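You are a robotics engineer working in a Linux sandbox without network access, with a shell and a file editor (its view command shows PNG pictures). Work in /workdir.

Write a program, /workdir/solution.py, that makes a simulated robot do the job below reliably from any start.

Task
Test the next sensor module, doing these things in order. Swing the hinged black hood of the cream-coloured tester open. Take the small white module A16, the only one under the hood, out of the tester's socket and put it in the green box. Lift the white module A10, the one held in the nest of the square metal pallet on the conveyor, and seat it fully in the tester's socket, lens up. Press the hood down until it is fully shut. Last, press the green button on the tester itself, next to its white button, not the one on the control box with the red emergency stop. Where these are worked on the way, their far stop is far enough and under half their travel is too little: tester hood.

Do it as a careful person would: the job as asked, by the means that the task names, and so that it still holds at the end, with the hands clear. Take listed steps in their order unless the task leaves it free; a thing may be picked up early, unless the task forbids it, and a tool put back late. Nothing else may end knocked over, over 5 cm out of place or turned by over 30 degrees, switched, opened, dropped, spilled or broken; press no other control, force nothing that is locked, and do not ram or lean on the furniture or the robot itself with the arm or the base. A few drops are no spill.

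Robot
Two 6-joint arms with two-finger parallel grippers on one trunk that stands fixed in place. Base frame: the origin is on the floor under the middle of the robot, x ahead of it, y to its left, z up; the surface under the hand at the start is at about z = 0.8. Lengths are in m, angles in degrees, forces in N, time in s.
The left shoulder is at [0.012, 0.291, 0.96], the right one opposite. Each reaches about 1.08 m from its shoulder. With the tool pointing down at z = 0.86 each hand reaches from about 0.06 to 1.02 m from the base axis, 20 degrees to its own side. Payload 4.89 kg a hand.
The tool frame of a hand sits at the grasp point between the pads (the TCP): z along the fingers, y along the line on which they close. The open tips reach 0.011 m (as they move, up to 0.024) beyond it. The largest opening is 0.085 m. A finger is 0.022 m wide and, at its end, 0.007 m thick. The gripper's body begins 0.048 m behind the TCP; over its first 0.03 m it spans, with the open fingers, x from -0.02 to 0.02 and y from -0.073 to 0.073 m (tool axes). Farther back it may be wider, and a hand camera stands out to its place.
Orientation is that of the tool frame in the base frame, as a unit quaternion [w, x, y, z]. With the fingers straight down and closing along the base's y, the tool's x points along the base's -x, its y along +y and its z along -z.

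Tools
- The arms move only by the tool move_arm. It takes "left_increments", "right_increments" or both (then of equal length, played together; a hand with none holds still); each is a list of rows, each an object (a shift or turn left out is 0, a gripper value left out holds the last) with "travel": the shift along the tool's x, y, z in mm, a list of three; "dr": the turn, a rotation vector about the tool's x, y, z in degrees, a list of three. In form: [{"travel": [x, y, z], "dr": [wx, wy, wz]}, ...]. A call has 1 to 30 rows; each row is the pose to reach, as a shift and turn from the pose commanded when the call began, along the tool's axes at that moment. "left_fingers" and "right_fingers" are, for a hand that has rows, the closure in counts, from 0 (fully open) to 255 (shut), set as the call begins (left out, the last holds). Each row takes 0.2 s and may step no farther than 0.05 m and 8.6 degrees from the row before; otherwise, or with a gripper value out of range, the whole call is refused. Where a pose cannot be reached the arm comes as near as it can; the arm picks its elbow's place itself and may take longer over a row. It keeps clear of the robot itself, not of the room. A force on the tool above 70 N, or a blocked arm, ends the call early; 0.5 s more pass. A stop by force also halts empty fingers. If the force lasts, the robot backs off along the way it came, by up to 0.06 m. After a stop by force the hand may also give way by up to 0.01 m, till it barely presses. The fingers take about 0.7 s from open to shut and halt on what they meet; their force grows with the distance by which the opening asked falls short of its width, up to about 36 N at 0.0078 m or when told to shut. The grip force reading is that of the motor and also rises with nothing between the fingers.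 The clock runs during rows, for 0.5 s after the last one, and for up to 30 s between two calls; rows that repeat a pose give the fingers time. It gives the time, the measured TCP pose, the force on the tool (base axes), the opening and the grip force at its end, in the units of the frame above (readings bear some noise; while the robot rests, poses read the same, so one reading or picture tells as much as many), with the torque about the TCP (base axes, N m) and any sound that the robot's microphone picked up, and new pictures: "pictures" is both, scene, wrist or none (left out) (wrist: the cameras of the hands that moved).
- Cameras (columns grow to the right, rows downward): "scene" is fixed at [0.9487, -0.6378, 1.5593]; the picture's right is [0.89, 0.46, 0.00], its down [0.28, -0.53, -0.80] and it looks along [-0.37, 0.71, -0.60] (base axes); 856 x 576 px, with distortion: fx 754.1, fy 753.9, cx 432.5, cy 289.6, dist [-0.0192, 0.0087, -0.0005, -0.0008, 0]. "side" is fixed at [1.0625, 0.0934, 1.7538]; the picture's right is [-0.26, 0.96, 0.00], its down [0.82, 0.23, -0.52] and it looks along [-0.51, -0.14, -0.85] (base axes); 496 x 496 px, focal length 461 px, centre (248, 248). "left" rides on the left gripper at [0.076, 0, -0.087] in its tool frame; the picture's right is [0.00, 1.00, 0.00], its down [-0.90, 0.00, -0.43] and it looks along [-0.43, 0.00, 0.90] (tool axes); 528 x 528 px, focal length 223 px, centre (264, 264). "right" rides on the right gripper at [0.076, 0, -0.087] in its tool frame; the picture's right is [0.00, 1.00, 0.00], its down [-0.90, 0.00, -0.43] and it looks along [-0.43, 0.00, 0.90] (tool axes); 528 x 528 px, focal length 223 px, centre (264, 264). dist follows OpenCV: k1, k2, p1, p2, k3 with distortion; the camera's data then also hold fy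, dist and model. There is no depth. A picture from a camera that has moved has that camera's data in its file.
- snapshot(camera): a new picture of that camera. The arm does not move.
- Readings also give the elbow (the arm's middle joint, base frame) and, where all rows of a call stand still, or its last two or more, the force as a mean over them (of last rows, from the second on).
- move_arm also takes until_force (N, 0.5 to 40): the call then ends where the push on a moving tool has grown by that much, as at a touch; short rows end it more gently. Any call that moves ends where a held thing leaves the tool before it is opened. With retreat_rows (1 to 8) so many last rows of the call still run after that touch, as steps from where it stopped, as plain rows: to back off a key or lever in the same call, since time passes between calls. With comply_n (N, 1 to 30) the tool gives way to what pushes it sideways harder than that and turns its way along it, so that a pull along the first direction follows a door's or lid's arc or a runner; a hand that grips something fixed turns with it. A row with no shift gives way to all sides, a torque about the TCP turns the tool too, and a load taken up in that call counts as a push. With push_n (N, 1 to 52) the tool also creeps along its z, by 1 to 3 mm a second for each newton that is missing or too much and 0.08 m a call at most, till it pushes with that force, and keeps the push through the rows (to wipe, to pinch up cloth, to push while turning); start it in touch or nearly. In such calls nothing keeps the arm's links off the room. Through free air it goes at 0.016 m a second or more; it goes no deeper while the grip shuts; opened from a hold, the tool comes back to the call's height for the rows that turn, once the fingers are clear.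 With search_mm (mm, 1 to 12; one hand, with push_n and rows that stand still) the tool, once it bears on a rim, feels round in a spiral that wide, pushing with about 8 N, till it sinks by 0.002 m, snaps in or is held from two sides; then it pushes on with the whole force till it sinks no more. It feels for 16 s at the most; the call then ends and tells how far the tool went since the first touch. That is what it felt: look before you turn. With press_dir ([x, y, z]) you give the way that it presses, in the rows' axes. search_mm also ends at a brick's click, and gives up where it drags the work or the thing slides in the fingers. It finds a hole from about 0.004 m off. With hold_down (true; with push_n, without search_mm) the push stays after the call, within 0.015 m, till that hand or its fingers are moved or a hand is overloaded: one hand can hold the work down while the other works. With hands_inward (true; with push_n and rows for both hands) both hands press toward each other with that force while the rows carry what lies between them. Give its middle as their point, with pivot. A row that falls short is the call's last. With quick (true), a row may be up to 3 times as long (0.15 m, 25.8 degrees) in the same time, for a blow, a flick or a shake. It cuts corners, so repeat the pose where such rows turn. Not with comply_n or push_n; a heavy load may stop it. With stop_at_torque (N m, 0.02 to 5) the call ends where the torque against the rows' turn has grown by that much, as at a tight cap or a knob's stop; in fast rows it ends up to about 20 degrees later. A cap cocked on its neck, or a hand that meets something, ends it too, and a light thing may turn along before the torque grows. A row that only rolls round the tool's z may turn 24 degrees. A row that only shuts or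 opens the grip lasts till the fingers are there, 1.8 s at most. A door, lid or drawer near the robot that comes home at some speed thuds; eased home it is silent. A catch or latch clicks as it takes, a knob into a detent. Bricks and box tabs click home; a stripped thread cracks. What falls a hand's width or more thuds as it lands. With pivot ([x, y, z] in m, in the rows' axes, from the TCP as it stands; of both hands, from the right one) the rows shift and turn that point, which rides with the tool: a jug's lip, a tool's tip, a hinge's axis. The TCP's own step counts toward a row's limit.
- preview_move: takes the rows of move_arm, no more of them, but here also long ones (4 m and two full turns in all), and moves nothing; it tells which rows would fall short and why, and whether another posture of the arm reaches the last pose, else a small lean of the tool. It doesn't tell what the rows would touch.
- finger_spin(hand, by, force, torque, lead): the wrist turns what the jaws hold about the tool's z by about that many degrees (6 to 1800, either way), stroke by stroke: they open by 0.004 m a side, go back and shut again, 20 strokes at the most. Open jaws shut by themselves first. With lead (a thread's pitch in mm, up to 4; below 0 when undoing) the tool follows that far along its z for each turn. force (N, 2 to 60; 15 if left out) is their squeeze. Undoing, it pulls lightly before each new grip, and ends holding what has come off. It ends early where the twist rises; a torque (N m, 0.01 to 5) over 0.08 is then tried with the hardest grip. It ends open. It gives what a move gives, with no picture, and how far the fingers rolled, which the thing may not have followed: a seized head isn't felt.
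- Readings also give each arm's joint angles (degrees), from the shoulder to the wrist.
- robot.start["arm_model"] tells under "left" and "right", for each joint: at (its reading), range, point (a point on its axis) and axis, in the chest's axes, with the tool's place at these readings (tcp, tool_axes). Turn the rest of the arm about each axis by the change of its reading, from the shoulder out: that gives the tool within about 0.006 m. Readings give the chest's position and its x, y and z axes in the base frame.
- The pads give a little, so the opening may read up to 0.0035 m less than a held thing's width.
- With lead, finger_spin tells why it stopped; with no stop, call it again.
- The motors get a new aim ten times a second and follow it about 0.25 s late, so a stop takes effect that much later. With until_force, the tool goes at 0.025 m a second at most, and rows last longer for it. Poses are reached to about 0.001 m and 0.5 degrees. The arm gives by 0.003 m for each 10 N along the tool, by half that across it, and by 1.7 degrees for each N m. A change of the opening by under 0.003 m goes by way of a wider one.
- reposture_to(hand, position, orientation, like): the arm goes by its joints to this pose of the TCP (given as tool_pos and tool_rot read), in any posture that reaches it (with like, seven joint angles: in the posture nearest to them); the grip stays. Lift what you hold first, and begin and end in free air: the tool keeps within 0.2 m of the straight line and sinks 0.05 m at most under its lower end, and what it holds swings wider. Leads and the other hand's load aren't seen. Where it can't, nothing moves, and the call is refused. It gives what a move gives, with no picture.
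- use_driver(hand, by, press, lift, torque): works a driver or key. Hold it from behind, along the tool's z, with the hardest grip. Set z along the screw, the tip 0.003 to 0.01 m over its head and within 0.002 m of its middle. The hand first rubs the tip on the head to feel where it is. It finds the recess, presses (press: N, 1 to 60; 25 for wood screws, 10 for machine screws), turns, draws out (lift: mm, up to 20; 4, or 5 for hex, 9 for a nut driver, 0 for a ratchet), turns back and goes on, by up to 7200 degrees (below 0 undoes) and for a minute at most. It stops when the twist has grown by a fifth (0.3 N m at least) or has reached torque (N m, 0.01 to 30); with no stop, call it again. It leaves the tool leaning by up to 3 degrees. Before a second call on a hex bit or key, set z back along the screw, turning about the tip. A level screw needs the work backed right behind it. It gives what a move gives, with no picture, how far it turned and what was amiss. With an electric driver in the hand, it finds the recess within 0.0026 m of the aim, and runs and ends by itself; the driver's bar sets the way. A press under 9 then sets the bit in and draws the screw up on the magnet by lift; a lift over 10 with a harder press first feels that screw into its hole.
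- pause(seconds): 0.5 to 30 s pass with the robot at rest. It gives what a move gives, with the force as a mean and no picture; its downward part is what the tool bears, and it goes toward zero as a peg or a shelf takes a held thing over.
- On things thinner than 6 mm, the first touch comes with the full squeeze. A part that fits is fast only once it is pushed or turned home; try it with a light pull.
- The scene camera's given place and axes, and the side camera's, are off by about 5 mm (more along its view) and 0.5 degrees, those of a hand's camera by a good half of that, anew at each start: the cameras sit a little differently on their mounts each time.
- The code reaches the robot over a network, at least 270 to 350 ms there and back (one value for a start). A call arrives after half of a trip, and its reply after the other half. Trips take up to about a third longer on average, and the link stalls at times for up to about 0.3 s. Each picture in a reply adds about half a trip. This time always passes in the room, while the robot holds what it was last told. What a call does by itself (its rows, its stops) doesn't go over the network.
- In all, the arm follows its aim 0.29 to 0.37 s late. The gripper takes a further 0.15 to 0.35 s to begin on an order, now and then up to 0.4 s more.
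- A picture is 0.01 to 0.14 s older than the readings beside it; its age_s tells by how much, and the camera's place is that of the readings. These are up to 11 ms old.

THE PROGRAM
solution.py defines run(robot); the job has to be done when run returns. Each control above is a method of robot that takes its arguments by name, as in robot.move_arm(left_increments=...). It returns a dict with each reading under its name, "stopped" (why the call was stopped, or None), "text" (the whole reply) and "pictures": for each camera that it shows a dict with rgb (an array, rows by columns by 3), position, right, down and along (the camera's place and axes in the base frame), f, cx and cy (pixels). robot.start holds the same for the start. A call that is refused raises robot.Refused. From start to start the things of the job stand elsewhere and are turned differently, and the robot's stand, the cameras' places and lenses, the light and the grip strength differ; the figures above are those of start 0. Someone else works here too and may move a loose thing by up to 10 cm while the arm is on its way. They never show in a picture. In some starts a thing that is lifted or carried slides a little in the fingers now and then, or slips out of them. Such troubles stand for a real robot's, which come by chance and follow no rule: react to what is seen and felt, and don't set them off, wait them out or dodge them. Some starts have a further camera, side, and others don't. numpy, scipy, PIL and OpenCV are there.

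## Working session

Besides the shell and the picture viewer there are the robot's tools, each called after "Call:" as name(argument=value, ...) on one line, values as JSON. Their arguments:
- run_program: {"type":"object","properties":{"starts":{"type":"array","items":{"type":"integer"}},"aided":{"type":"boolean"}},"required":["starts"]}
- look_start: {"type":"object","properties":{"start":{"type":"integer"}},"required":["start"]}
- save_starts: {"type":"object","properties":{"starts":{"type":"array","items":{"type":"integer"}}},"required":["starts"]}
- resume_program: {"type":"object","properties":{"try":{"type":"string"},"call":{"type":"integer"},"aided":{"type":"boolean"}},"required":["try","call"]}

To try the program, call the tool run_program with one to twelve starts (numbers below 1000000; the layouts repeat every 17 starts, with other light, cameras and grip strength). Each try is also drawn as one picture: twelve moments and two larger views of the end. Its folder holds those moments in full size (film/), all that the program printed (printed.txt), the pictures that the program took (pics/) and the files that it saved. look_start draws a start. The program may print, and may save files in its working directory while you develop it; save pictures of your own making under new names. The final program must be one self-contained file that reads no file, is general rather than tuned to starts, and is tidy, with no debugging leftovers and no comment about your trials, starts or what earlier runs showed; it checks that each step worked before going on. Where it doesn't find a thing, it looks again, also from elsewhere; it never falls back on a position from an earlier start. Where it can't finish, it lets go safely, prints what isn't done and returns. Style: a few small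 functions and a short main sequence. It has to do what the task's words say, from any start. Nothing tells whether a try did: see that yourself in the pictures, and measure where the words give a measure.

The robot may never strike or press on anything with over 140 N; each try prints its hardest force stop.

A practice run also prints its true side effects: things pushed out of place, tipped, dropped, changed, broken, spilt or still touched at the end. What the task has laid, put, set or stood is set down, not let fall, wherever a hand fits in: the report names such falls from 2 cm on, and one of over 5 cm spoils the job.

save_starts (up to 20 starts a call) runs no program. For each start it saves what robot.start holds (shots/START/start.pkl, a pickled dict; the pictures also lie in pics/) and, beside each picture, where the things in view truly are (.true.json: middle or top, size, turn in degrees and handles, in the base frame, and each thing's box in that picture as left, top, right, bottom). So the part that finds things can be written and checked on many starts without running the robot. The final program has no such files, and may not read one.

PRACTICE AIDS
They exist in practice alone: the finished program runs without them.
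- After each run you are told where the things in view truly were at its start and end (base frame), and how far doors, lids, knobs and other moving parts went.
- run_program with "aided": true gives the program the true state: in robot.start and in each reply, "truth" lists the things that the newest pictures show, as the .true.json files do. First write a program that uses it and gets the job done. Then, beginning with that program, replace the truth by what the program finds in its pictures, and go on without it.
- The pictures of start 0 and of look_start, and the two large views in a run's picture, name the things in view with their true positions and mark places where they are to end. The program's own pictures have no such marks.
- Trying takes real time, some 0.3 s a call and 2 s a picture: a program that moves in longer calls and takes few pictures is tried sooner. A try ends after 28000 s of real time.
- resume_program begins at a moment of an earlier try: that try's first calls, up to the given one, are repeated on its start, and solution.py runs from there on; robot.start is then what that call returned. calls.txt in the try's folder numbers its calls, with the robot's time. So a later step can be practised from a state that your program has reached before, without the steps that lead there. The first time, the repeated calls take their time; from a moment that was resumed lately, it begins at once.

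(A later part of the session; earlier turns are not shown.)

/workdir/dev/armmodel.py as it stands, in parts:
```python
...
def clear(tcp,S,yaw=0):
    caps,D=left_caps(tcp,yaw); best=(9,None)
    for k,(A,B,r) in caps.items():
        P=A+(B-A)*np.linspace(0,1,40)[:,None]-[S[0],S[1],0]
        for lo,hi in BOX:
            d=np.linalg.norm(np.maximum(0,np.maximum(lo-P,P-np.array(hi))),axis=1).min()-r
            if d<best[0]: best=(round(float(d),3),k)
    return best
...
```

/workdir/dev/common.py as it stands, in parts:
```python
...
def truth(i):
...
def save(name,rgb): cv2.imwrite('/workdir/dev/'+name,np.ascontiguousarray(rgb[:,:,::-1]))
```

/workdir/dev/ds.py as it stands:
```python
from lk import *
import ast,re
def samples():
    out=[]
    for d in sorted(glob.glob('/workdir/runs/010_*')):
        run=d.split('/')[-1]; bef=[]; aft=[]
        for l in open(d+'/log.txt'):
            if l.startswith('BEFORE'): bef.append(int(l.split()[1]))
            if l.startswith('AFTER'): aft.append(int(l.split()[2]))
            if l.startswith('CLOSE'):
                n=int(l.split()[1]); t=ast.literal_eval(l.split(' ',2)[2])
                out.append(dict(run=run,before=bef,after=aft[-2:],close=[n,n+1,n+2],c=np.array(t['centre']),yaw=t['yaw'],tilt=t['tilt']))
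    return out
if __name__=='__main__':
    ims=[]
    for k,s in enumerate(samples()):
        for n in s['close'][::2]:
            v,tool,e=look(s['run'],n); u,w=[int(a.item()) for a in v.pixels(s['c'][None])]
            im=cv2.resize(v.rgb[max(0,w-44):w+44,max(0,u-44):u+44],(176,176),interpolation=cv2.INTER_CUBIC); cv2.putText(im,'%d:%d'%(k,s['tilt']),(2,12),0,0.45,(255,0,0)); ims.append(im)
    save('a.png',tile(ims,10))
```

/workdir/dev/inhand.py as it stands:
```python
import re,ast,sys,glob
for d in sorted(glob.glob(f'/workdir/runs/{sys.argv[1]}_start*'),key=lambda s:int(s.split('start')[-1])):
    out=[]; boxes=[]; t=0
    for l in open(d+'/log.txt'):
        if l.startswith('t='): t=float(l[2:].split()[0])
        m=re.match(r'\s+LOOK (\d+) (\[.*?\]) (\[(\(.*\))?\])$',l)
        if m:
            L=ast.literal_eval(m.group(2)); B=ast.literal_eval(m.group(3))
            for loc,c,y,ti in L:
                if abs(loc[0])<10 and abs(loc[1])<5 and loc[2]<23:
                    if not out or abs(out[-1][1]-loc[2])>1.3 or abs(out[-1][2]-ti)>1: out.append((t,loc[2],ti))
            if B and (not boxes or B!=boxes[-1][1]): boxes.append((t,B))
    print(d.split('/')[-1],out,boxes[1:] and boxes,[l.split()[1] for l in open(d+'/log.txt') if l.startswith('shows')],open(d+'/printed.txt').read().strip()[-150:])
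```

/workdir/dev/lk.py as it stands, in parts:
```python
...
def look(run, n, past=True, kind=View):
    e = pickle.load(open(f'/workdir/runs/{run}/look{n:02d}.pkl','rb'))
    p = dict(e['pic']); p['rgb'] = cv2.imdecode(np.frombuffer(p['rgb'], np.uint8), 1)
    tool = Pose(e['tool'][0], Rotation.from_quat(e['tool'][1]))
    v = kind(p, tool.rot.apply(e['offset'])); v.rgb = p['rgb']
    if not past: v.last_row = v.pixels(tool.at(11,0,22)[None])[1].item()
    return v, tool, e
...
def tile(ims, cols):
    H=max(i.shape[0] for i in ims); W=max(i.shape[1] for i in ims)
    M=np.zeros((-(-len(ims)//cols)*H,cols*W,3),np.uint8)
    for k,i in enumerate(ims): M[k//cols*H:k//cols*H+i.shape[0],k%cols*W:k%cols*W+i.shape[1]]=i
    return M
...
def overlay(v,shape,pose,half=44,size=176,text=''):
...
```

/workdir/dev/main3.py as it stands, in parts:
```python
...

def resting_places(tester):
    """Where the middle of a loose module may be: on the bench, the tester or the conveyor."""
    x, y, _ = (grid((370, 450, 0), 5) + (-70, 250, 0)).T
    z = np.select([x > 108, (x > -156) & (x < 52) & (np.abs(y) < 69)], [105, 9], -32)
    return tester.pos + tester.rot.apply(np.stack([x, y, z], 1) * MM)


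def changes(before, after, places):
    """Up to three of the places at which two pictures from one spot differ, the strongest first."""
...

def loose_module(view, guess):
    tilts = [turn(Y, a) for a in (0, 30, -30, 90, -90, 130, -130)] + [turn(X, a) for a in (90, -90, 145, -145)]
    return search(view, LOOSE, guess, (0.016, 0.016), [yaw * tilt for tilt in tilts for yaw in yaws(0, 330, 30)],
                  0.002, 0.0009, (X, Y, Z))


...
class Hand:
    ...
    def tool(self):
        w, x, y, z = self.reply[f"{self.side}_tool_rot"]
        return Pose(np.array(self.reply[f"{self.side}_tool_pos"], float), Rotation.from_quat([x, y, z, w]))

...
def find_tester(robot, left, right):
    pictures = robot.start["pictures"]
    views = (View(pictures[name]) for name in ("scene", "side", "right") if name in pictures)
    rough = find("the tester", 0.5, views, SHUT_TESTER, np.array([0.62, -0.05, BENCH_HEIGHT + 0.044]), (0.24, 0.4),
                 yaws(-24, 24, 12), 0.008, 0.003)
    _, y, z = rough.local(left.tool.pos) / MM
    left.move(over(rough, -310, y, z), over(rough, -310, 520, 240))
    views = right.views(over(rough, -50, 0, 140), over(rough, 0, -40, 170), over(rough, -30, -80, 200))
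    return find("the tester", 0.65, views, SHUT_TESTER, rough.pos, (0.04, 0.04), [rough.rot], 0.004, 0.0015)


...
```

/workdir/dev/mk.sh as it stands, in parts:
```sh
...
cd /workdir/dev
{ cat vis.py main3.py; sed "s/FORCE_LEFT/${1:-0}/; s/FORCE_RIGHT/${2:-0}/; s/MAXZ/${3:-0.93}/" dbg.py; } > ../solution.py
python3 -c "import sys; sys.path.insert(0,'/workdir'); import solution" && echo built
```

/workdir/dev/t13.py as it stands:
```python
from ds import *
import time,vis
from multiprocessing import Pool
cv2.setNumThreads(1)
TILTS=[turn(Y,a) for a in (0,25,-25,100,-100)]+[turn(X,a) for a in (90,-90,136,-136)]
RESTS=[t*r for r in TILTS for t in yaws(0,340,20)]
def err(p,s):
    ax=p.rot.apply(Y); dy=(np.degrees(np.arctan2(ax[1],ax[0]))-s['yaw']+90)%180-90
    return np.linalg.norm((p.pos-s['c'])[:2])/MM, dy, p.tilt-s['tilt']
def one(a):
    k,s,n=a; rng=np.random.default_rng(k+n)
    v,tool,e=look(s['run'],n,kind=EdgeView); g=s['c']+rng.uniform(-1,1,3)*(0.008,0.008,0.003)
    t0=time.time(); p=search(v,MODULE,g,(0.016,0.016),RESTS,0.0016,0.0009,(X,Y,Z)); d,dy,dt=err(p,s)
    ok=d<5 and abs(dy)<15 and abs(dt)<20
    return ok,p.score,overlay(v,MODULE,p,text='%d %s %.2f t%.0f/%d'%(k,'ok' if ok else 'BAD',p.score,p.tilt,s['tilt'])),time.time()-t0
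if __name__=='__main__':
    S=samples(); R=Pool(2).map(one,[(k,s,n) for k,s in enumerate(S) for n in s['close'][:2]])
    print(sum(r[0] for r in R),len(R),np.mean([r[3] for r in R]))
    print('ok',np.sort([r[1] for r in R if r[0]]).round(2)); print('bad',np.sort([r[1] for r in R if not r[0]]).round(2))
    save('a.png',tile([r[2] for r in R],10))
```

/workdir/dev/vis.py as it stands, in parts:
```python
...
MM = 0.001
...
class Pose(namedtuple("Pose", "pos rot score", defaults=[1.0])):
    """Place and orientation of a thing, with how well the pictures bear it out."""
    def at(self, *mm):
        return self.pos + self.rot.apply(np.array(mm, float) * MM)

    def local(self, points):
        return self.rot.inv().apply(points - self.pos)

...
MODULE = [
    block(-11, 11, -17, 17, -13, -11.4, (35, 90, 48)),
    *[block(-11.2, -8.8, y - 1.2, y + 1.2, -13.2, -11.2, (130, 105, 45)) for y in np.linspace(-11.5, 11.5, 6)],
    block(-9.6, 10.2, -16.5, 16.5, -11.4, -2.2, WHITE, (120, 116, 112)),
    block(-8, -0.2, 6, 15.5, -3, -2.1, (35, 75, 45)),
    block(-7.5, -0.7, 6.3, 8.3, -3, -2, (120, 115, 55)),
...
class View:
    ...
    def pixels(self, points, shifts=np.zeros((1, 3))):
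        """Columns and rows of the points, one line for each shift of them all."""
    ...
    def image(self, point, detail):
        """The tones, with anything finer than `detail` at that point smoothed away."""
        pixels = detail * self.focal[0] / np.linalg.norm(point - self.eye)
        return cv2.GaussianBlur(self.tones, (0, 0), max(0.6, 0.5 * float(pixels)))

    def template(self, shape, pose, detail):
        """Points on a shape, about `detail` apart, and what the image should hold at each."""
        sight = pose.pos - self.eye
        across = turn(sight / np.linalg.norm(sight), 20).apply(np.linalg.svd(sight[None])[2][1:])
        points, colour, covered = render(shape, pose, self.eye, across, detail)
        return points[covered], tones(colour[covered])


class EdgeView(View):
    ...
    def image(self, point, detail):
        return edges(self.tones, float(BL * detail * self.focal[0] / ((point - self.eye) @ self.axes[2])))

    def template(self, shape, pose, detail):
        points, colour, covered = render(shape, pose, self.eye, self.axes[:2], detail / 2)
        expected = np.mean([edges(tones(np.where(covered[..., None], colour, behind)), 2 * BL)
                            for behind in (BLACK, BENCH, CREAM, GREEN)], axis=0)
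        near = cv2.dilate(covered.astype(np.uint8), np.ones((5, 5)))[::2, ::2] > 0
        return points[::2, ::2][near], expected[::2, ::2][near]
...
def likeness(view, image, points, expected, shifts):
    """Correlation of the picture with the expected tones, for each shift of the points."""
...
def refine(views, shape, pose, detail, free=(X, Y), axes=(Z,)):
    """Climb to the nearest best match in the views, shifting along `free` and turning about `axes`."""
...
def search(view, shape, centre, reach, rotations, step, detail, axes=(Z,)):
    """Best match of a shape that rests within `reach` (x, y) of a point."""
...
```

```bash
cd /workdir/dev; cat > t15.py <<'E'
from t13 import *
def loose2(views, guess):
    found = []
    for view in views:
        pose = search(view, MODULE, guess, (0.018, 0.018), RESTS, 0.0018, 0.0009, (X, Y, Z))
        shifts = np.linspace(-0.2, 0.2, 61)[:, None] * (pose.pos - view.eye)
        scores = sum(likeness(v, v.image(pose.pos, 0.002), *v.template(MODULE, pose, 0.002), shifts) for v in views)
        found.append(refine(views, MODULE, Pose(pose.pos + shifts[scores.argmax()], pose.rot), 0.0008, (X, Y, Z), (X, Y, Z)))
    return max(found, key=lambda p: p.score)
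def two(a):
    k,s=a; rng=np.random.default_rng(k)
    vs=[look(s['run'],n,kind=EdgeView)[0] for n in s['close'][:2]]; g=s['c']+rng.uniform(-1,1,3)*(0.008,0.008,0.012)
    t0=time.time(); p=loose2(vs,g); d,dy,dt=err(p,s)
    return k,p,((p.pos-s['c'])/MM).round(1),round(dy,1),round(dt,1),s['tilt'],time.time()-t0,[overlay(v,MODULE,p,text='%d %.2f t%.0f/%d'%(k,p.score,p.tilt,s['tilt'])) for v in vs]
if __name__=='__main__':
    S=samples(); R=Pool(2).map(two,list(enumerate(S)))
    for r in R: print(r[0],'%.2f'%r[1].score,*r[2:6],'%.1fs'%r[6])
    save('a.png',tile([i for r in R for i in r[-1]],10))
E
time python3 t15.py
```

```text
0 0.64 [0.1 0.3 0.1] 0.5 0.2 0 11.2s
1 0.61 [ 1.2  0.4 -1.4] 1.8 1.7 0 11.5s
2 0.64 [ 0.9 -0.1 -0.8] 2.4 1.6 0 10.5s
3 0.58 [ 0.2 -0.2  0.3] 0.8 1.1 112 10.7s
4 0.66 [ 0.3 -0.  -0.5] 1.0 2.5 0 11.4s
5 0.60 [ 0.2 -0.5 -0.6] -0.3 -0.6 90 11.4s
6 0.66 [-0.1 -0.2  0.4] 0.5 -0.7 90 10.4s
7 0.73 [0.5 0.4 0.1] 0.8 -0.9 136 10.5s
8 0.63 [ 0.2  0.2 -0.4] -0.7 3.6 0 10.5s
9 0.66 [ 0.2 -0.4  0.2] 1.3 1.9 90 10.2s
10 0.56 [ 0.3 -0.3  0.5] 1.8 1.4 0 10.5s
11 0.61 [ 0.9 -0.7 -0.5] 1.0 1.5 0 10.4s
12 0.62 [ 0.6 -1.   0.8] 1.0 -0.1 11 10.8s
13 0.69 [-0.1 -0.5  1.5] -1.2 -3.2 120 10.4s
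14 0.64 [ 1.   0.1 -0.4] 2.0 0.3 0 10.2s
15 0.64 [ 1.  -0.7 -1. ] 2.1 2.4 0 10.5s
16 0.64 [ 0.8 -0.6 -0.6] 2.0 2.6 0 10.1s
17 0.65 [ 0.5  0.8 -1.1] 1.6 2.3 0 10.4s
18 0.64 [-0.3  0.8  0.6] -1.5 -0.7 112 10.1s
19 0.67 [ 0.8  0.3 -0.7] -0.1 2.8 0 10.4s
20 0.69 [ 0.5  0.9 -1. ] 0.8 1.6 90 10.1s
21 0.65 [ 1.1 -0.1 -0.2] -0.4 1.3 112 9.9s
22 0.58 [ 0.6 -0.1 -0.5] -4.3 -2.8 141 10.6s
23 0.59 [ 1.1  0.6 -2.1] -0.0 2.7 0 10.7s
24 0.75 [ 0.5  0.1 -0.8] -0.1 -1.3 90 10.7s
25 0.64 [ 0.1  0.7 -2.2] 1.4 5.2 136 7.6s
26 0.64 [-0.2 -0.   0.1] 2.2 3.0 0 7.0s
27 0.60 [0.  0.5 0.7] 1.0 3.6 90 7.2s
28 0.07 [14.7 -3.8 -0.1] -73.9 94.4 0 10.9s
real	2m43.340s
user	5m6.281s
sys	0m2.120s
```

```bash
cd /workdir/dev; cat > t16.py <<'E'
from t13 import *
import re
src=open('main3.py').read()
exec(src[src.index('def resting_places'):src.index('def loose_module')])
def tester_of(run):
    L=[l for l in open(f'/workdir/runs/{run}/log.txt') if 'SHUT_TESTER' in l][-1]
    return Pose(np.array([float(x) for x in re.search(r"\] \[(.*?)\]",L).group(1).split()]),I)
def f(a):
    k,s=a; T=tester_of(s['run']); out=[]
    for b,n in zip(s['before'],s['after']):
        vb,_,_=look(s['run'],b,kind=EdgeView); va,tool,_=look(s['run'],n,kind=EdgeView)
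        va.last_row=va.pixels(tool.at(11,0,-20)[None])[1].item()
        for pl in changes(vb,va,resting_places(T)):
            t0=time.time()
            p=search(va,MODULE,pl,(0.018,0.018),RESTS,0.0018,0.0012,(X,Y,Z))
            out.append('%s d%.0f>%.0f s%.2f'%('AB'[b!=s['before'][0]],np.linalg.norm((pl-s['c'])[:2])/MM,np.linalg.norm((p.pos-s['c'])[:2])/MM,p.score))
    return k,(T.local(s['c'])/MM).round().tolist(),s['tilt'],out
if __name__=='__main__':
    S=samples()
    for r in Pool(2).imap(f,list(enumerate(S))): print(*r[:3],' | '.join(r[3]),flush=True)
E
time python3 t16.py
```

```text
0 [-282.0, 179.0, -30.0] 0 A d3>2 s0.69 | A d389>384 s0.00 | A d330>326 s0.00 | B d330>328 s0.40 | B d284>285 s0.42 | B d37>44 s0.14
1 [-38.0, 9.0, 10.0] 0 A d96>87 s0.00 | A d30>28 s0.00 | A d23>39 s0.00 | B d7>1 s0.64 | B d36>49 s0.41 | B d65>42 s0.39
2 [-269.0, 140.0, -30.0] 0 A d4>2 s0.68 | A d359>352 s0.00 | A d301>296 s0.00 | B d22>34 s0.28 | B d299>296 s0.42 | B d247>249 s0.40
3 [-379.0, 37.0, -31.0] 112 A d5>1 s0.67 | A d437>424 s0.00 | A d371>357 s0.00 | B d376>371 s0.44 | B d297>310 s0.42
4 [-274.0, 134.0, -30.0] 0 A d6>1 s0.68 | A d361>354 s0.00 | A d296>290 s0.00 | B d301>299 s0.41 | B d28>31 s0.20 | B d226>223 s0.41
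5 [-377.0, 22.0, -29.0] 90 A d4>1 s0.64 | A d434>419 s0.00 | A d368>353 s0.00 | B d373>368 s0.40 | B d292>311 s0.41 | B d298>288 s0.41
6 [-279.0, 216.0, -33.0] 90 A d12>2 s0.52 | A d406>402 s0.00 | A d345>343 s0.00 | B d352>341 s0.46 | B d306>309 s0.42 | B d439>424 s0.00
7 [-210.0, 214.0, -34.0] 136 A d12>2 s0.66 | A d350>349 s0.00 | A d292>294 s0.00 | B d14>1 s0.56 | B d267>266 s0.44 | B d296>288 s0.47
8 [-305.0, 208.0, -30.0] 0 A d365>362 s0.00 | A d428>423 s0.00 | A d8>1 s0.64 | B d365>364 s0.40 | B d329>340 s0.40 | B d300>323 s0.40
9 [-280.0, 142.0, -33.0] 90 A d310>304 s0.00 | A d375>368 s0.00 | A d9>1 s0.61 | B d310>311 s0.43 | B d257>260 s0.41 | B d35>49 s0.13
10 [-75.0, 123.0, -25.0] 0 A d142>150 s0.00 | A d193>195 s0.00 | A d10>27 s0.44 | B d142>146 s0.42 | B d8>2 s0.58 | B d159>138 s0.40
11 [-325.0, 162.0, -30.0] 0 A d359>353 s0.00 | A d424>417 s0.00 | A d6>2 s0.72 | B d359>351 s0.42 | B d304>323 s0.40 | B d228>232 s0.59
12 [-40.0, -13.0, 11.0] 11 A d37>19 s0.00 | A d100>86 s0.00 | A d20>38 s0.00 | B d37>31 s0.41 | B d7>2 s0.70 | B d53>33 s0.38
13 [-51.0, 125.0, -28.0] 120 A d8>15 s0.00 | A d134>145 s0.00 | A d179>183 s0.00 | B d6>1 s0.65 | B d134>127 s0.45 | B d170>163 s0.36
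14 [-284.0, 145.0, -30.0] 0 A d315>309 s0.00 | A d380>373 s0.00 | A d5>2 s0.68 | B d315>309 s0.45 | B d248>243 s0.38 | B d186>186 s0.60
15 [-65.0, 24.0, 10.0] 0 A d65>60 s0.00 | A d131>122 s0.00 | A d5>19 s0.00 | B d5>2 s0.65 | B d65>64 s0.43 | B d160>168 s0.63
16 [-59.0, 28.0, 10.0] 0 A d61>59 s0.00 | A d127>119 s0.00 | A d4>19 s0.00 | B d4>1 s0.64 | B d61>55 s0.47 | B d159>172 s0.41
17 [-266.0, 222.0, -30.0] 0 A d7>2 s0.65 | A d396>393 s0.00 | A d336>335 s0.00 | B d23>41 s0.36 | B d299>304 s0.42 | B d339>335 s0.42
18 [-136.0, -0.0, 11.0] 112 A d13>13 s0.44 | A d131>116 s0.00 | A d192>178 s0.00 | B d12>5 s0.55 | B d131>147 s0.40 | B d55>64 s0.40
19 [-374.0, 201.0, -30.0] 0 A d6>1 s0.73 | A d478>471 s0.00 | A d414>408 s0.00 | B d420>414 s0.43 | B d366>370 s0.40 | B d245>227 s0.37
20 [-322.0, 218.0, -33.0] 90 A d15>1 s0.60 | A d441>436 s0.00 | A d381>377 s0.00 | B d385>381 s0.40 | B d333>341 s0.44 | B d568>551 s0.00
21 [-279.0, 157.0, -35.0] 112 A d13>2 s0.77 | A d311>306 s0.00 | A d373>367 s0.00 | B d316>327 s0.37 | B d27>29 s0.22 | B d266>268 s0.41
22 [-66.0, 126.0, -28.0] 141 A d11>10 s0.10 | A d182>185 s0.00 | A d138>148 s0.00 | B d7>28 s0.54 | B d140>144 s0.40 | B d158>141 s0.40
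23 [-35.0, 16.0, 10.0] 0 A d29>33 s0.00 | A d95>87 s0.00 | A d22>37 s0.00 | B d36>35 s0.42 | B d10>1 s0.60 | B d72>68 s0.40
24 [-64.0, 16.0, 7.0] 90 A d16>37 s0.00 | A d56>49 s0.00 | A d123>113 s0.00 | B d9>1 s0.74 | B d62>54 s0.42 | B d53>36 s0.41
25 [-236.0, 174.0, -34.0] 136 A d9>2 s0.74 | A d347>343 s0.00 | A d285>283 s0.00 | B d11>2 s0.61 | B d292>282 s0.46 | B d251>250 s0.42
26 [-282.0, 187.0, -30.0] 0 A d396>391 s0.00 | A d337>334 s0.00 | A d3>1 s0.64 | B d337>334 s0.39 | B d276>267 s0.41 | B d447>432 s0.00
27 [-391.0, 34.0, -29.0] 90 A d7>0 s0.57 | A d449>435 s0.00 | A d388>374 s0.00 | B d388>384 s0.37 | B d296>304 s0.24 | B d365>354 s0.55
28 [-286.0, 209.0, -30.0] 0 A d4>1 s0.65 | A d408>404 s0.00 | A d346>344 s0.00 | B d350>359 s0.42 | B d313>308 s0.42 | B d397>399 s0.25
real	5m32.157s
user	10m50.175s
sys	0m2.139s
```

```bash
cd /workdir/dev; python3 inhand.py 008 2>&1 | cut -c1-420; python3 inhand.py 007 2>&1 | cut -c1-420; grep -H "left the tool" ../runs/00[6-9]*/log.txt | cut -c1-200; cat ../runs/009_start7/log.txt | cut -c1-200 | tail -45
```

```text
008_start1 [(47.2, 13.2, 0)] [] ['0.34'] Not done: LOST
008_start3 [(48.0, 13.6, 0), (101.4, 15.2, 2)] [] ['0.45', '0.41', '0.92'] done
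008_start7 [(47.0, 13.1, 0)] [] ['0.36', '0.95', '0.96'] done
008_start8 [(47.3, 13.4, 0)] [] ['0.43', '0.90', '0.91'] done
008_start9 [(48.7, 13.4, 1)] [] ['0.39', '0.97', '0.97'] done
008_start10 [(47.5, 13.9, 0), (90.7, 12.6, 0)] [] ['0.39', '0.44', '0.46'] Not done: not seated
008_start11 [(49.2, 13.2, 1)] [] ['0.34', '0.97', '0.92'] done
008_start12 [(47.3, 13.4, 0)] [] ['0.46'] Not done: LOST
008_start13 [(48.3, 13.4, 0), (94.8, 17.1, 1)] [] ['0.38'] Not done: LOST
008_start14 [(45.9, 13.4, 0)] [] ['0.34'] Not done: LOST
008_start15 [(48.2, 13.3, 0)] [] ['0.34', '0.98', '0.96'] done
008_start16 [(49.2, 13.7, 0), (93.9, 8.8, 0)] [] ['0.35'] Not done: bad grip
007_start0 [(48.8, 13.4, 0)] [] ['0.38', '0.97', '0.96', '0.97', '0.37'] done
007_start2 [(50.0, 13.5, 0)] [] ['0.38', '0.96', '0.96', '0.96', '0.41'] done
007_start3 [(48.5, 13.1, 0), (96.5, 14.4, 0)] [] ['0.45'] Not done: LOST
007_start4 [(45.5, 13.3, 0)] [] ['0.30', '0.96', '0.96', '0.95', '0.32'] done
007_start6 [(44.8, 13.3, 0)] [] ['0.36', '0.93', '0.92', '0.97', '0.37'] done
007_start7 [(45.9, 13.5, 0), (61.6, 16.2, 0), (90.1, 13.1, 0), (107.2, 16.0, 1), (110.0, 19.3, 3)] [] ['0.41', '0.39', '0.40', '0.39', '0.39', '0.95', '0.40', '0.57', '0.57'] done
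../runs/007_start3/log.txt:t=109.4 l [0.3623 0.0441 0.919 ] err [  0.9 274.8   0.3] [ 0.3 -0.1 -0.3] F [-0.4, 1.3, 0.1] w 0.0 thud stopped in row 9 (left hand): the held thing left the tool
../runs/007_start7/log.txt:t=121.8 l [ 0.617  -0.0056  0.9082] err [-0.2 -0.4 -2.2] [-0.   0.1 -0. ] F [-0.4, 0.7, 0.0] w 0.0001  stopped in row 3 (left hand): the held thing left the tool
../runs/008_start12/log.txt:t=103.9 l [0.342  0.0251 0.884 ] err [  0.6 283.4   0.7] [ 0.7  0.2 -0.3] F [0.8, 0.5, 0.0] w 0.0  stopped in row 6 (left hand): the held thing left the tool
../runs/008_start14/log.txt:t=108.1 l [ 0.6318 -0.0555  0.914 ] err [-0.7  0.5  0.3] [-0.   0.1 -0. ] F [0.8, 0.2, 0.2] w 0.0002  stopped in row 12 (left hand): the held thing left the tool
../runs/009_start0/log.txt:t=70.8 r [ 0.4527 -0.0745  0.889 ] err [ 43.7 -20.6   4.1] [-0.  -0.5 -0.1] F [0.2, -0.6, -0.7] w 0.0002  stopped in row 11 (right hand): the held thing left the tool
t=55.0 r [ 0.6225 -0.0049  0.9059] err [-0.3  0.1  1.4] [ 0.1  0.  -0. ] F [0.2, 0.3, 0.3] w 0.0466  
t=56.5 r [ 0.6225 -0.0049  0.9059] err [ 1.2  0.6 -0.3] [ 0.1  0.  -0. ] F [-0.2, 0.0, -1.3] w 0.0466  
t=58.0 r [ 0.6225 -0.0049  0.9059] err [-0.1  0.4 -0.2] [ 0.1  0.  -0. ] F [0.7, -0.3, -0.9] w 0.0466  
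t=61.0 r [ 0.6225 -0.0049  0.8709] err [-2.  -0.7 -1.5] [ 0.1  0.  -0. ] F [0.4, 0.0, -0.5] w 0.0466  
t=63.2 r [ 0.6225 -0.0049  0.8709] err [-2.  -0.2 -1.4] [ 0.2  0.  -0. ] F [-0.6, 0.2, 0.1] w 0.0413  
t=65.1 r [ 0.6225 -0.0049  0.8709] err [-1.9 -0.2 -1.5] [ 0.2  0.  -0. ] F [-0.1, -0.6, -0.3] w 0.0461  
t=67.3 r [ 0.6225 -0.0049  0.9109] err [-2.  -1.2 -0.6] [ 0.2  0.  -0. ] F [0.3, 0.1, 0.3] w 0.0461  
t=71.2 r [ 0.6225 -0.0049  0.9059] err [-2.2 -1.2 -0.9] [ 0.1 -0.1 -0.1] F [-0.6, 0.7, -0.2] w 0.032  
t=72.8 r [ 0.6225 -0.0049  0.9059] err [0.7 0.7 0.5] [ 0.1 -0.1 -0.1] F [-0.4, 0.0, -0.3] w 0.032  
t=74.3 r [ 0.6225 -0.0049  0.9059] err [ 0.1 -0.  -0.7] [ 0.1 -0.1 -0.3] F [0.6, 0.5, -0.5] w 0.032  
t=77.0 r [ 0.6225 -0.0049  0.8709] err [-0.4 -0.1  2.1] [ 0.1 -0.1 -0.1] F [0.3, -0.1, 0.2] w 0.032  stopped in row 10 (right hand): TOUCH
t=79.2 r [ 0.6221 -0.005   0.913 ] err [-0.9  0.3 -0.7] [ 0.   0.  -0.2] F [0.9, -0.5, -0.5] w 0.032  
t=85.8 r [ 0.6225 -0.0049  0.9059] err [-0.7  0.3  0.2] [-0.2 -0.  -0.3] F [0.1, 0.2, 0.6] w 0.032  
t=87.3 r [ 0.6225 -0.0049  0.9059] err [ 0.3 -0.2  0.1] [-0.2 -0.  -0.1] F [-0.3, 0.8, 0.7] w 0.032  
t=90.0 r [ 0.6225 -0.0049  0.8709] err [-0.   0.6  3.6] [ 0.  -0.2 -0.1] F [0.2, 0.7, 0.1] w 0.032  stopped in row 9 (right hand): TOUCH
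t=92.2 r [ 0.6225 -0.0043  0.9145] err [-1.4  0.8  1.7] [-0.2  0.2 -0. ] F [0.1, 0.3, -0.4] w 0.032  
< pick raised Lost()
> recover
> inspect
t=96.1 r [ 0.6225 -0.0049  0.927 ] err [-0.4 -0.2  1.1] [-0.3  0.  -0. ] F [-0.5, 0.2, -0.9] w 0.0851  
t=97.7 r [ 0.6225 -0.0049  0.927 ] err [-0.4 -0.2  1.1] [-0.2  0.  -0. ] F [-1.0, -0.2, 0.1] w 0.0851  
  LOOK 7 [([0.1, 0.4, 70.1], [0.622, -0.005, 0.858], -90.0, 0)] [([0.273, 0.058, 0.817], -109.0)]
  FIT ['LOOSE'] [ 0.6315 -0.0223  0.857 ] yaw 158.9 tilt 117 score 0.48 from [ 0.623 -0.005  0.857]
t=100.8 r [ 0.5865 -0.0223  0.927 ] err [-0.7  0.1 -0.6] [-0.2  0.  -0.1] F [-0.8, -0.7, -1.4] w 0.0851  
  LOOK 8 [([-36.2, 17.5, 68.3], [0.622, -0.005, 0.858], -90.0, 0)] [([0.273, 0.058, 0.817], -109.0)]
  FIT ['LOOSE'] [ 0.6389 -0.0054  0.857 ] yaw 100.4 tilt 135 score 0.48 from [ 0.631 -0.022  0.857]
< inspect [ 0.6422 -0.023   0.8358] yaw 163.3 tilt 126.9 head 150 score 0.46
< recover [ 0.6422 -0.023   0.8358] yaw 163.3 tilt 126.9 head 150 score 0.46
t=106.6 r [0.3046 0.0579 0.92  ] err [ 3.9  1.3 -0.7] [ 0.   0.2 -0.1] F [0.1, 0.0, -1.0] w 0.0851  
  LOOK 9 [] [([0.273, 0.058, 0.817], -109.0)]
  FIT ['BOX'] [0.2741 0.0582 0.8   ] yaw 71.6 tilt 0 score 0.83 from [0.305 0.058 0.8  ]
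t=111.4 r [ 0.6422 -0.023   0.9458] err [-0.2 -1.1 -1.8] [ 0.   0.2 -0.1] F [0.6, -0.2, 0.4] w 0.0851  
> pick
t=113.7 r [ 0.6422 -0.023   0.8866] err [-0.9  0.2  5.2] [ 0.6 -0.4  0.3] F [-6.3, -0.5, 8.1] w 0.0465  
t=115.3 r [ 0.6422 -0.023   0.8866] err [-0.2 -0.3  4.2] [ 1.1 -1.5  0.5] F [-10.2, 0.0, 15.8] w 0.0466  
t=116.8 r [ 0.6422 -0.023   0.8866] err [-0.3  0.3  3.2] [ 1.6 -2.1  0.5] F [-9.7, -2.3, 23.5] w 0.0466  
t=118.1 r [ 0.6422 -0.023   0.8516] err [-0.1  0.6 37.5] [ 2.1 -2.7  0.6] F [-1.3, 0.0, 0.5] w 0.0462  stopped in row 2 (right hand): TOUCH
t=120.3 r [ 0.6421 -0.0224  0.9291] err [ 2.5 -0.6  0.3] [-0.3  0.3 -0.1] F [-0.2, -0.7, 0.1] w 0.0462  
t=124.2 r [ 0.6422 -0.023   0.8866] err [-4.3 -9.3  7.3] [ 0.1 -1.4 -3.5] F [-27.9, -33.4, 18.7] w 0.0385  
t=125.4 r [ 0.6422 -0.023   0.8866] err [-3.5 -7.7  7.6] [ 0.7 -2.3 -5.5] F [-4.7, -2.6, 4.5] w 0.0385  stopped in row 3 (right hand): the force on the tool passed its limit at 82 N (the readings are 
< pick raised Unfinished('stopped in row 3 (right hand): the force on the tool passed its limit at 82 N (the readings are from after the stop); the commanded pose is now the measured one')
t=127.2 l [0.3004 0.5125 1.084 ] err [-0.6  1.   1.2] [-0.   0.  -0.2] F [0.5, -0.3, 0.5] w 0.0851  
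t=129.3 l [0.3004 0.5125 1.129 ] err [-0.5  1.2 -0.1] [-0.   0.  -0.2] F [0.2, -0.2, -0.4] w 0.0851  
t=131.8 r [ 0.6387 -0.0307  0.8942] err [-2.4  0.2 -0.1] [-0.5  0.4  1.1] F [-4.9, 1.3, 0.2] w 0.0476  
t=134.0 r [ 0.6387 -0.0307  0.9392] err [ 1.5  1.2 -1.9] [-0.6  1.1  1. ] F [0.5, 0.5, -0.1] w 0.0484  
```

```bash
cd /workdir/dev; cat t10.py armmodel.py; python3 - <<'E'
from common import *
for i in range(17):
    t=truth(i); b=t['green pass box']; h=t['tester hood']; tb=t['test button']
    S=np.array(tb['centre'])+[0.130,0.05,0]
    print(i,S[:2].round(3),((np.array(b['centre'])-S)[:2]*1000).round(),b['yaw'])
E
```

```text
from armmodel import *
for S in ((0.672,-0.105),(0.622,-0.005),(0.672,-0.005)):
  for z in (0.83,0.90,0.96):
    print(S,z,'  y=',' '.join('%4d'%y for y in range(-100,701,50)))
    for x in (-400,-350,-300,-250,-200,-150,-100,-50,0,50,100):
        print('   x=%4d               '%x,' '.join('%4d'%min(999,1000*clear((S[0]+x/1e3,S[1]+y/1e3,z),S)[0]) for y in range(-100,701,50)))
    if S[1]!=-0.105: break
import numpy as np
def left_caps(tcp,yaw=0):
    b=np.array([0.06,0.42,0.96]); d=np.array(tcp[:2])-b[:2]; r=np.hypot(*d)
    a=np.arctan2(d[1],d[0])+np.arcsin(0.127/r)
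    f=np.array([np.cos(a),np.sin(a),0]); n=np.array([-np.sin(a),np.cos(a),0]); z=np.array([0,0,1.])
    R=np.sqrt(r*r-0.127**2)-0.1; H=tcp[2]+0.242-0.96; D=np.hypot(R,H)
    e=np.arctan2(H,R)+np.arccos(np.clip((0.425**2+D*D-0.392**2)/(2*0.425*D),-1,1))
    E=b+0.425*(np.cos(e)*f+np.sin(e)*z); W=b+R*f+H*z; T=np.array(tcp,float)
    cy=np.array([-np.sin(yaw),np.cos(yaw),0]); cx=np.array([np.cos(yaw),np.sin(yaw),0])
    return dict(upper=(b-0.138*n,E-0.138*n,0.055),elbow=(E-0.16*n,E+0.0*n,0.06),fore=(E,W,0.042),w1=(W+0.025*n,W-0.127*n,0.042),
      w2=(W-0.127*n,W-0.127*n+0.1*f,0.042),w3=(T+0.1*z,T+0.26*z,0.045),grip=(T+0.06*z-0.055*cy,T+0.06*z+0.055*cy,0.025),cam=(T+0.09*z,T+0.09*z-0.076*cx,0.025)),D
BOX=[((-0.16,0.325,0.8),(-0.10,0.375,1.41)),((-0.17,0.315,1.34),(-0.085,0.385,1.415)),((-0.16,0.315,0.98),(0.02,0.385,1.14))]
def clear(tcp,S,yaw=0):
    caps,D=left_caps(tcp,yaw); best=(9,None)
    for k,(A,B,r) in caps.items():
        P=A+(B-A)*np.linspace(0,1,40)[:,None]-[S[0],S[1],0]
        for lo,hi in BOX:
            d=np.linalg.norm(np.maximum(0,np.maximum(lo-P,P-np.array(hi))),axis=1).min()-r
            if d<best[0]: best=(round(float(d),3),k)
    return best
if __name__=='__main__':
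    path=[(0.1,0,0.95),(0,0,0.86),(0,0,1.05),(-0.28,0.05,1.05),(-0.28,0.52,1.05),(0.15,0.52,1.08),(0.217,0.373,1.08),(0.217,0.373,0.96)]
    for S,st in (((0.672,-0.105),(0.4561,0.1302,1.155)),((0.672,-0.005),(0.5167,0.2173,1.17)),((0.622,-0.005),(0.4204,0.2197,1.15)),((0.622,-0.105),(0.44,0.13,1.15))):
        print(S,'start',clear(st,S))
        for a,b in zip(path,path[1:]):
            a=np.array(a)+[*S,0]; b=np.array(b)+[*S,0]
            print('  ',b.round(2),min(clear(a+(b-a)*t,S) for t in np.linspace(0,1,30)),round(left_caps(b)[1],3))
0 [ 0.672 -0.105] [-282.   90.] -10.0
1 [ 0.622 -0.055] [-327.   30.] -168.0
2 [ 0.622 -0.055] [-388.   71.] -20.0
3 [ 0.622 -0.005] [-342.   84.] -143.0
4 [ 0.672 -0.105] [-378.   82.] -51.0
5 [ 0.672 -0.005] [-346.  -27.] 139.0
6 [ 0.672 -0.105] [-323.   12.] 64.0
7 [ 0.622 -0.005] [-349.   63.] -109.0
8 [ 0.622 -0.005] [-380.   23.] -86.0
9 [ 0.622 -0.055] [-277.   82.] -68.0
10 [ 0.622 -0.055] [-231.  117.] 150.0
11 [ 0.622 -0.055] [-362.   33.] -171.0
12 [ 0.622 -0.055] [-310.  -12.] 95.0
13 [ 0.622 -0.005] [-244.   28.] 92.0
14 [ 0.622 -0.055] [-246.  139.] -136.0
15 [ 0.622 -0.055] [-276.   64.] -99.0
16 [ 0.622 -0.055] [-277.  -12.] 67.0
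```

View /workdir/start0/pics/000_side.png

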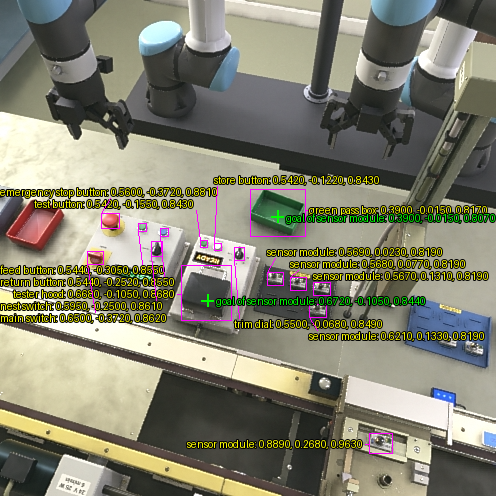

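```bash
cd /workdir/dev; python3 - <<'E'
from armmodel import *
for S in ((0.672,-0.105),(0.622,-0.055),(0.622,-0.005),(0.672,-0.005)):
  for z in (0.83,0.89,1.0):
    print(S,z,' y=',' '.join('%4d'%y for y in range(0,551,50)))
    for x in (-260,-230,-200,-170,-140,-100):
        print('   x=%4d             '%x,' '.join('%4d'%min(999,1000*clear((S[0]+x/1e3,S[1]+y/1e3,z),S)[0]) for y in range(0,551,50)))
    if S[1]!=-0.105 and z>0.85: break
E
```

```text
(0.672, -0.105) 0.83  y=    0   50  100  150  200  250  300  350  400  450  500  550
   x=-260               109   72   52   61   77   74   56   55   56   74   97  131
   x=-230                99   57   30   36   52   48   27   25   27   48   74  114
   x=-200                94   46   10   11   27   20   -2   -5   -2   20   56  101
   x=-170                81   41   -6  -14    1   -3  -27  -35  -27   -3   46   95
   x=-140                68   39   -9  -40  -25   -5  -31  -45  -30   -5   45   95
   x=-100                52   23   -9  -42  -42  -36  -38  -45  -30   -5   45   95
(0.672, -0.105) 0.89  y=    0   50  100  150  200  250  300  350  400  450  500  550
   x=-260               109   72   52   61   77   74   56   55   56   74   95  127
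   x=-230                99   57   30   36   52   48   27   25   27   48   72  109
   x=-200                94   46   10   11   27   20   -2   -5   -2   20   53   96
   x=-170                87   41   -6  -14    1   -3  -27  -35  -27   -3   43   89
   x=-140                76   41   -9  -40  -25   -5  -31  -45  -30   -5   42   89
   x=-100                60   31   -8  -42  -42  -36  -38  -45  -30   -5   42   89
(0.672, -0.105) 1.0  y=    0   50  100  150  200  250  300  350  400  450  500  550
   x=-260               118   79   56   61   77   74   56   55   56   74   92  124
   x=-230               109   65   35   36   52   46   27   25   27   46   67  105
   x=-200               103   55   16   11   27   16   -2   -5   -2   16   47   92
   x=-170                89   51    3  -14    1  -11  -27  -35  -27  -11   36   85
   x=-140                76   47    1  -40  -25  -15  -30  -45  -30  -15   35   85
   x=-100                60   31    0  -42  -42  -33  -30  -45  -30  -15   35   85
(0.622, -0.055) 0.83  y=    0   50  100  150  200  250  300  350  400  450  500  550
   x=-260               109   73   56   67   87   74   56   55   56   74   97  131
   x=-230               100   58   34   43   62   48   27   25   27   48   74  114
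   x=-200                94   47   14   19   37   20   -2   -5   -2   20   56  101
   x=-170                84   41   -3   -6   11   -3  -27  -35  -27   -3   46   95
   x=-140                72   41   -8  -32  -15   -5  -30  -45  -30   -5   45   95
   x=-100                59   28   -8  -42  -42  -28  -33  -45  -34   -5   45   85
(0.622, -0.055) 0.89  y=    0   50  100  150  200  250  300  350  400  450  500  550
   x=-260               109   73   56   67   87   74   56   55   56   74   95  127
   x=-230               100   58   34   43   62   48   27   25   27   48   72  109
   x=-200                94   47   14   19   37   20   -2   -5   -2   20   53   96
   x=-170                90   41   -3   -6   11   -3  -27  -35  -27   -3   43   89
   x=-140                79   41   -8  -32  -15   -5  -30  -45  -30   -5   42   89
   x=-100                64   36   -8  -42  -42  -28  -33  -45  -34   -5   42   85
(0.622, -0.005) 0.83  y=    0   50  100  150  200  250  300  350  400  450  500  550
   x=-260               113   82   72   87   97   74   56   55   56   74   97  131
   x=-230               102   66   50   62   74   48   27   25   27   48   74  114
   x=-200                95   52   28   37   56   20   -2   -5   -2   20   56  101
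   x=-170                91   44    8   11   30   -3  -27  -35  -27   -3   46   95
   x=-140                85   42   -5  -15    2   -5  -30  -45  -32   -5   45   85
   x=-100                72   41   -5  -42  -35  -15  -30  -45  -41   -5   37   75
(0.622, -0.005) 0.89  y=    0   50  100  150  200  250  300  350  400  450  500  550
   x=-260               113   82   72   87   95   74   56   55   56   74   95  127
   x=-230               102   66   50   62   72   48   27   25   27   48   72  109
   x=-200                95   52   28   37   53   20   -2   -5   -2   20   53   96
   x=-170                91   44    8   11   30   -3  -27  -35  -27   -3   43   89
   x=-140                91   42   -5  -15    2   -5  -30  -45  -32   -5   42   85
   x=-100                79   42   -5  -42  -35  -15  -30  -45  -41   -5   37   75
(0.672, -0.005) 0.83  y=    0   50  100  150  200  250  300  350  400  450  500  550
   x=-260               118   90   82   95   97   74   56   55   56   74   97  131
   x=-230               106   72   58   70   74   48   27   25   27   48   74  114
   x=-200                97   57   35   43   56   20   -2   -5   -2   20   56  101
   x=-170                92   47   14   17   34   -3  -27  -35  -27   -3   46   95
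   x=-140                91   42   -2  -10    6   -5  -30  -45  -32   -5   45   91
   x=-100                79   43   -4  -42  -32  -14  -30  -45  -39   -5   41   80
(0.672, -0.005) 0.89  y=    0   50  100  150  200  250  300  350  400  450  500  550
   x=-260               118   90   82   95   95   74   56   55   56   74   95  127
   x=-230               106   72   58   70   72   48   27   25   27   48   72  109
   x=-200                97   57   35   43   53   20   -2   -5   -2   20   53   96
   x=-170                92   47   14   17   34   -3  -27  -35  -27   -3   43   89
   x=-140                91   42   -2  -10    6   -5  -30  -45  -32   -5   42   89
   x=-100                87   43   -4  -42  -32  -14  -30  -45  -39   -5   41   80
```

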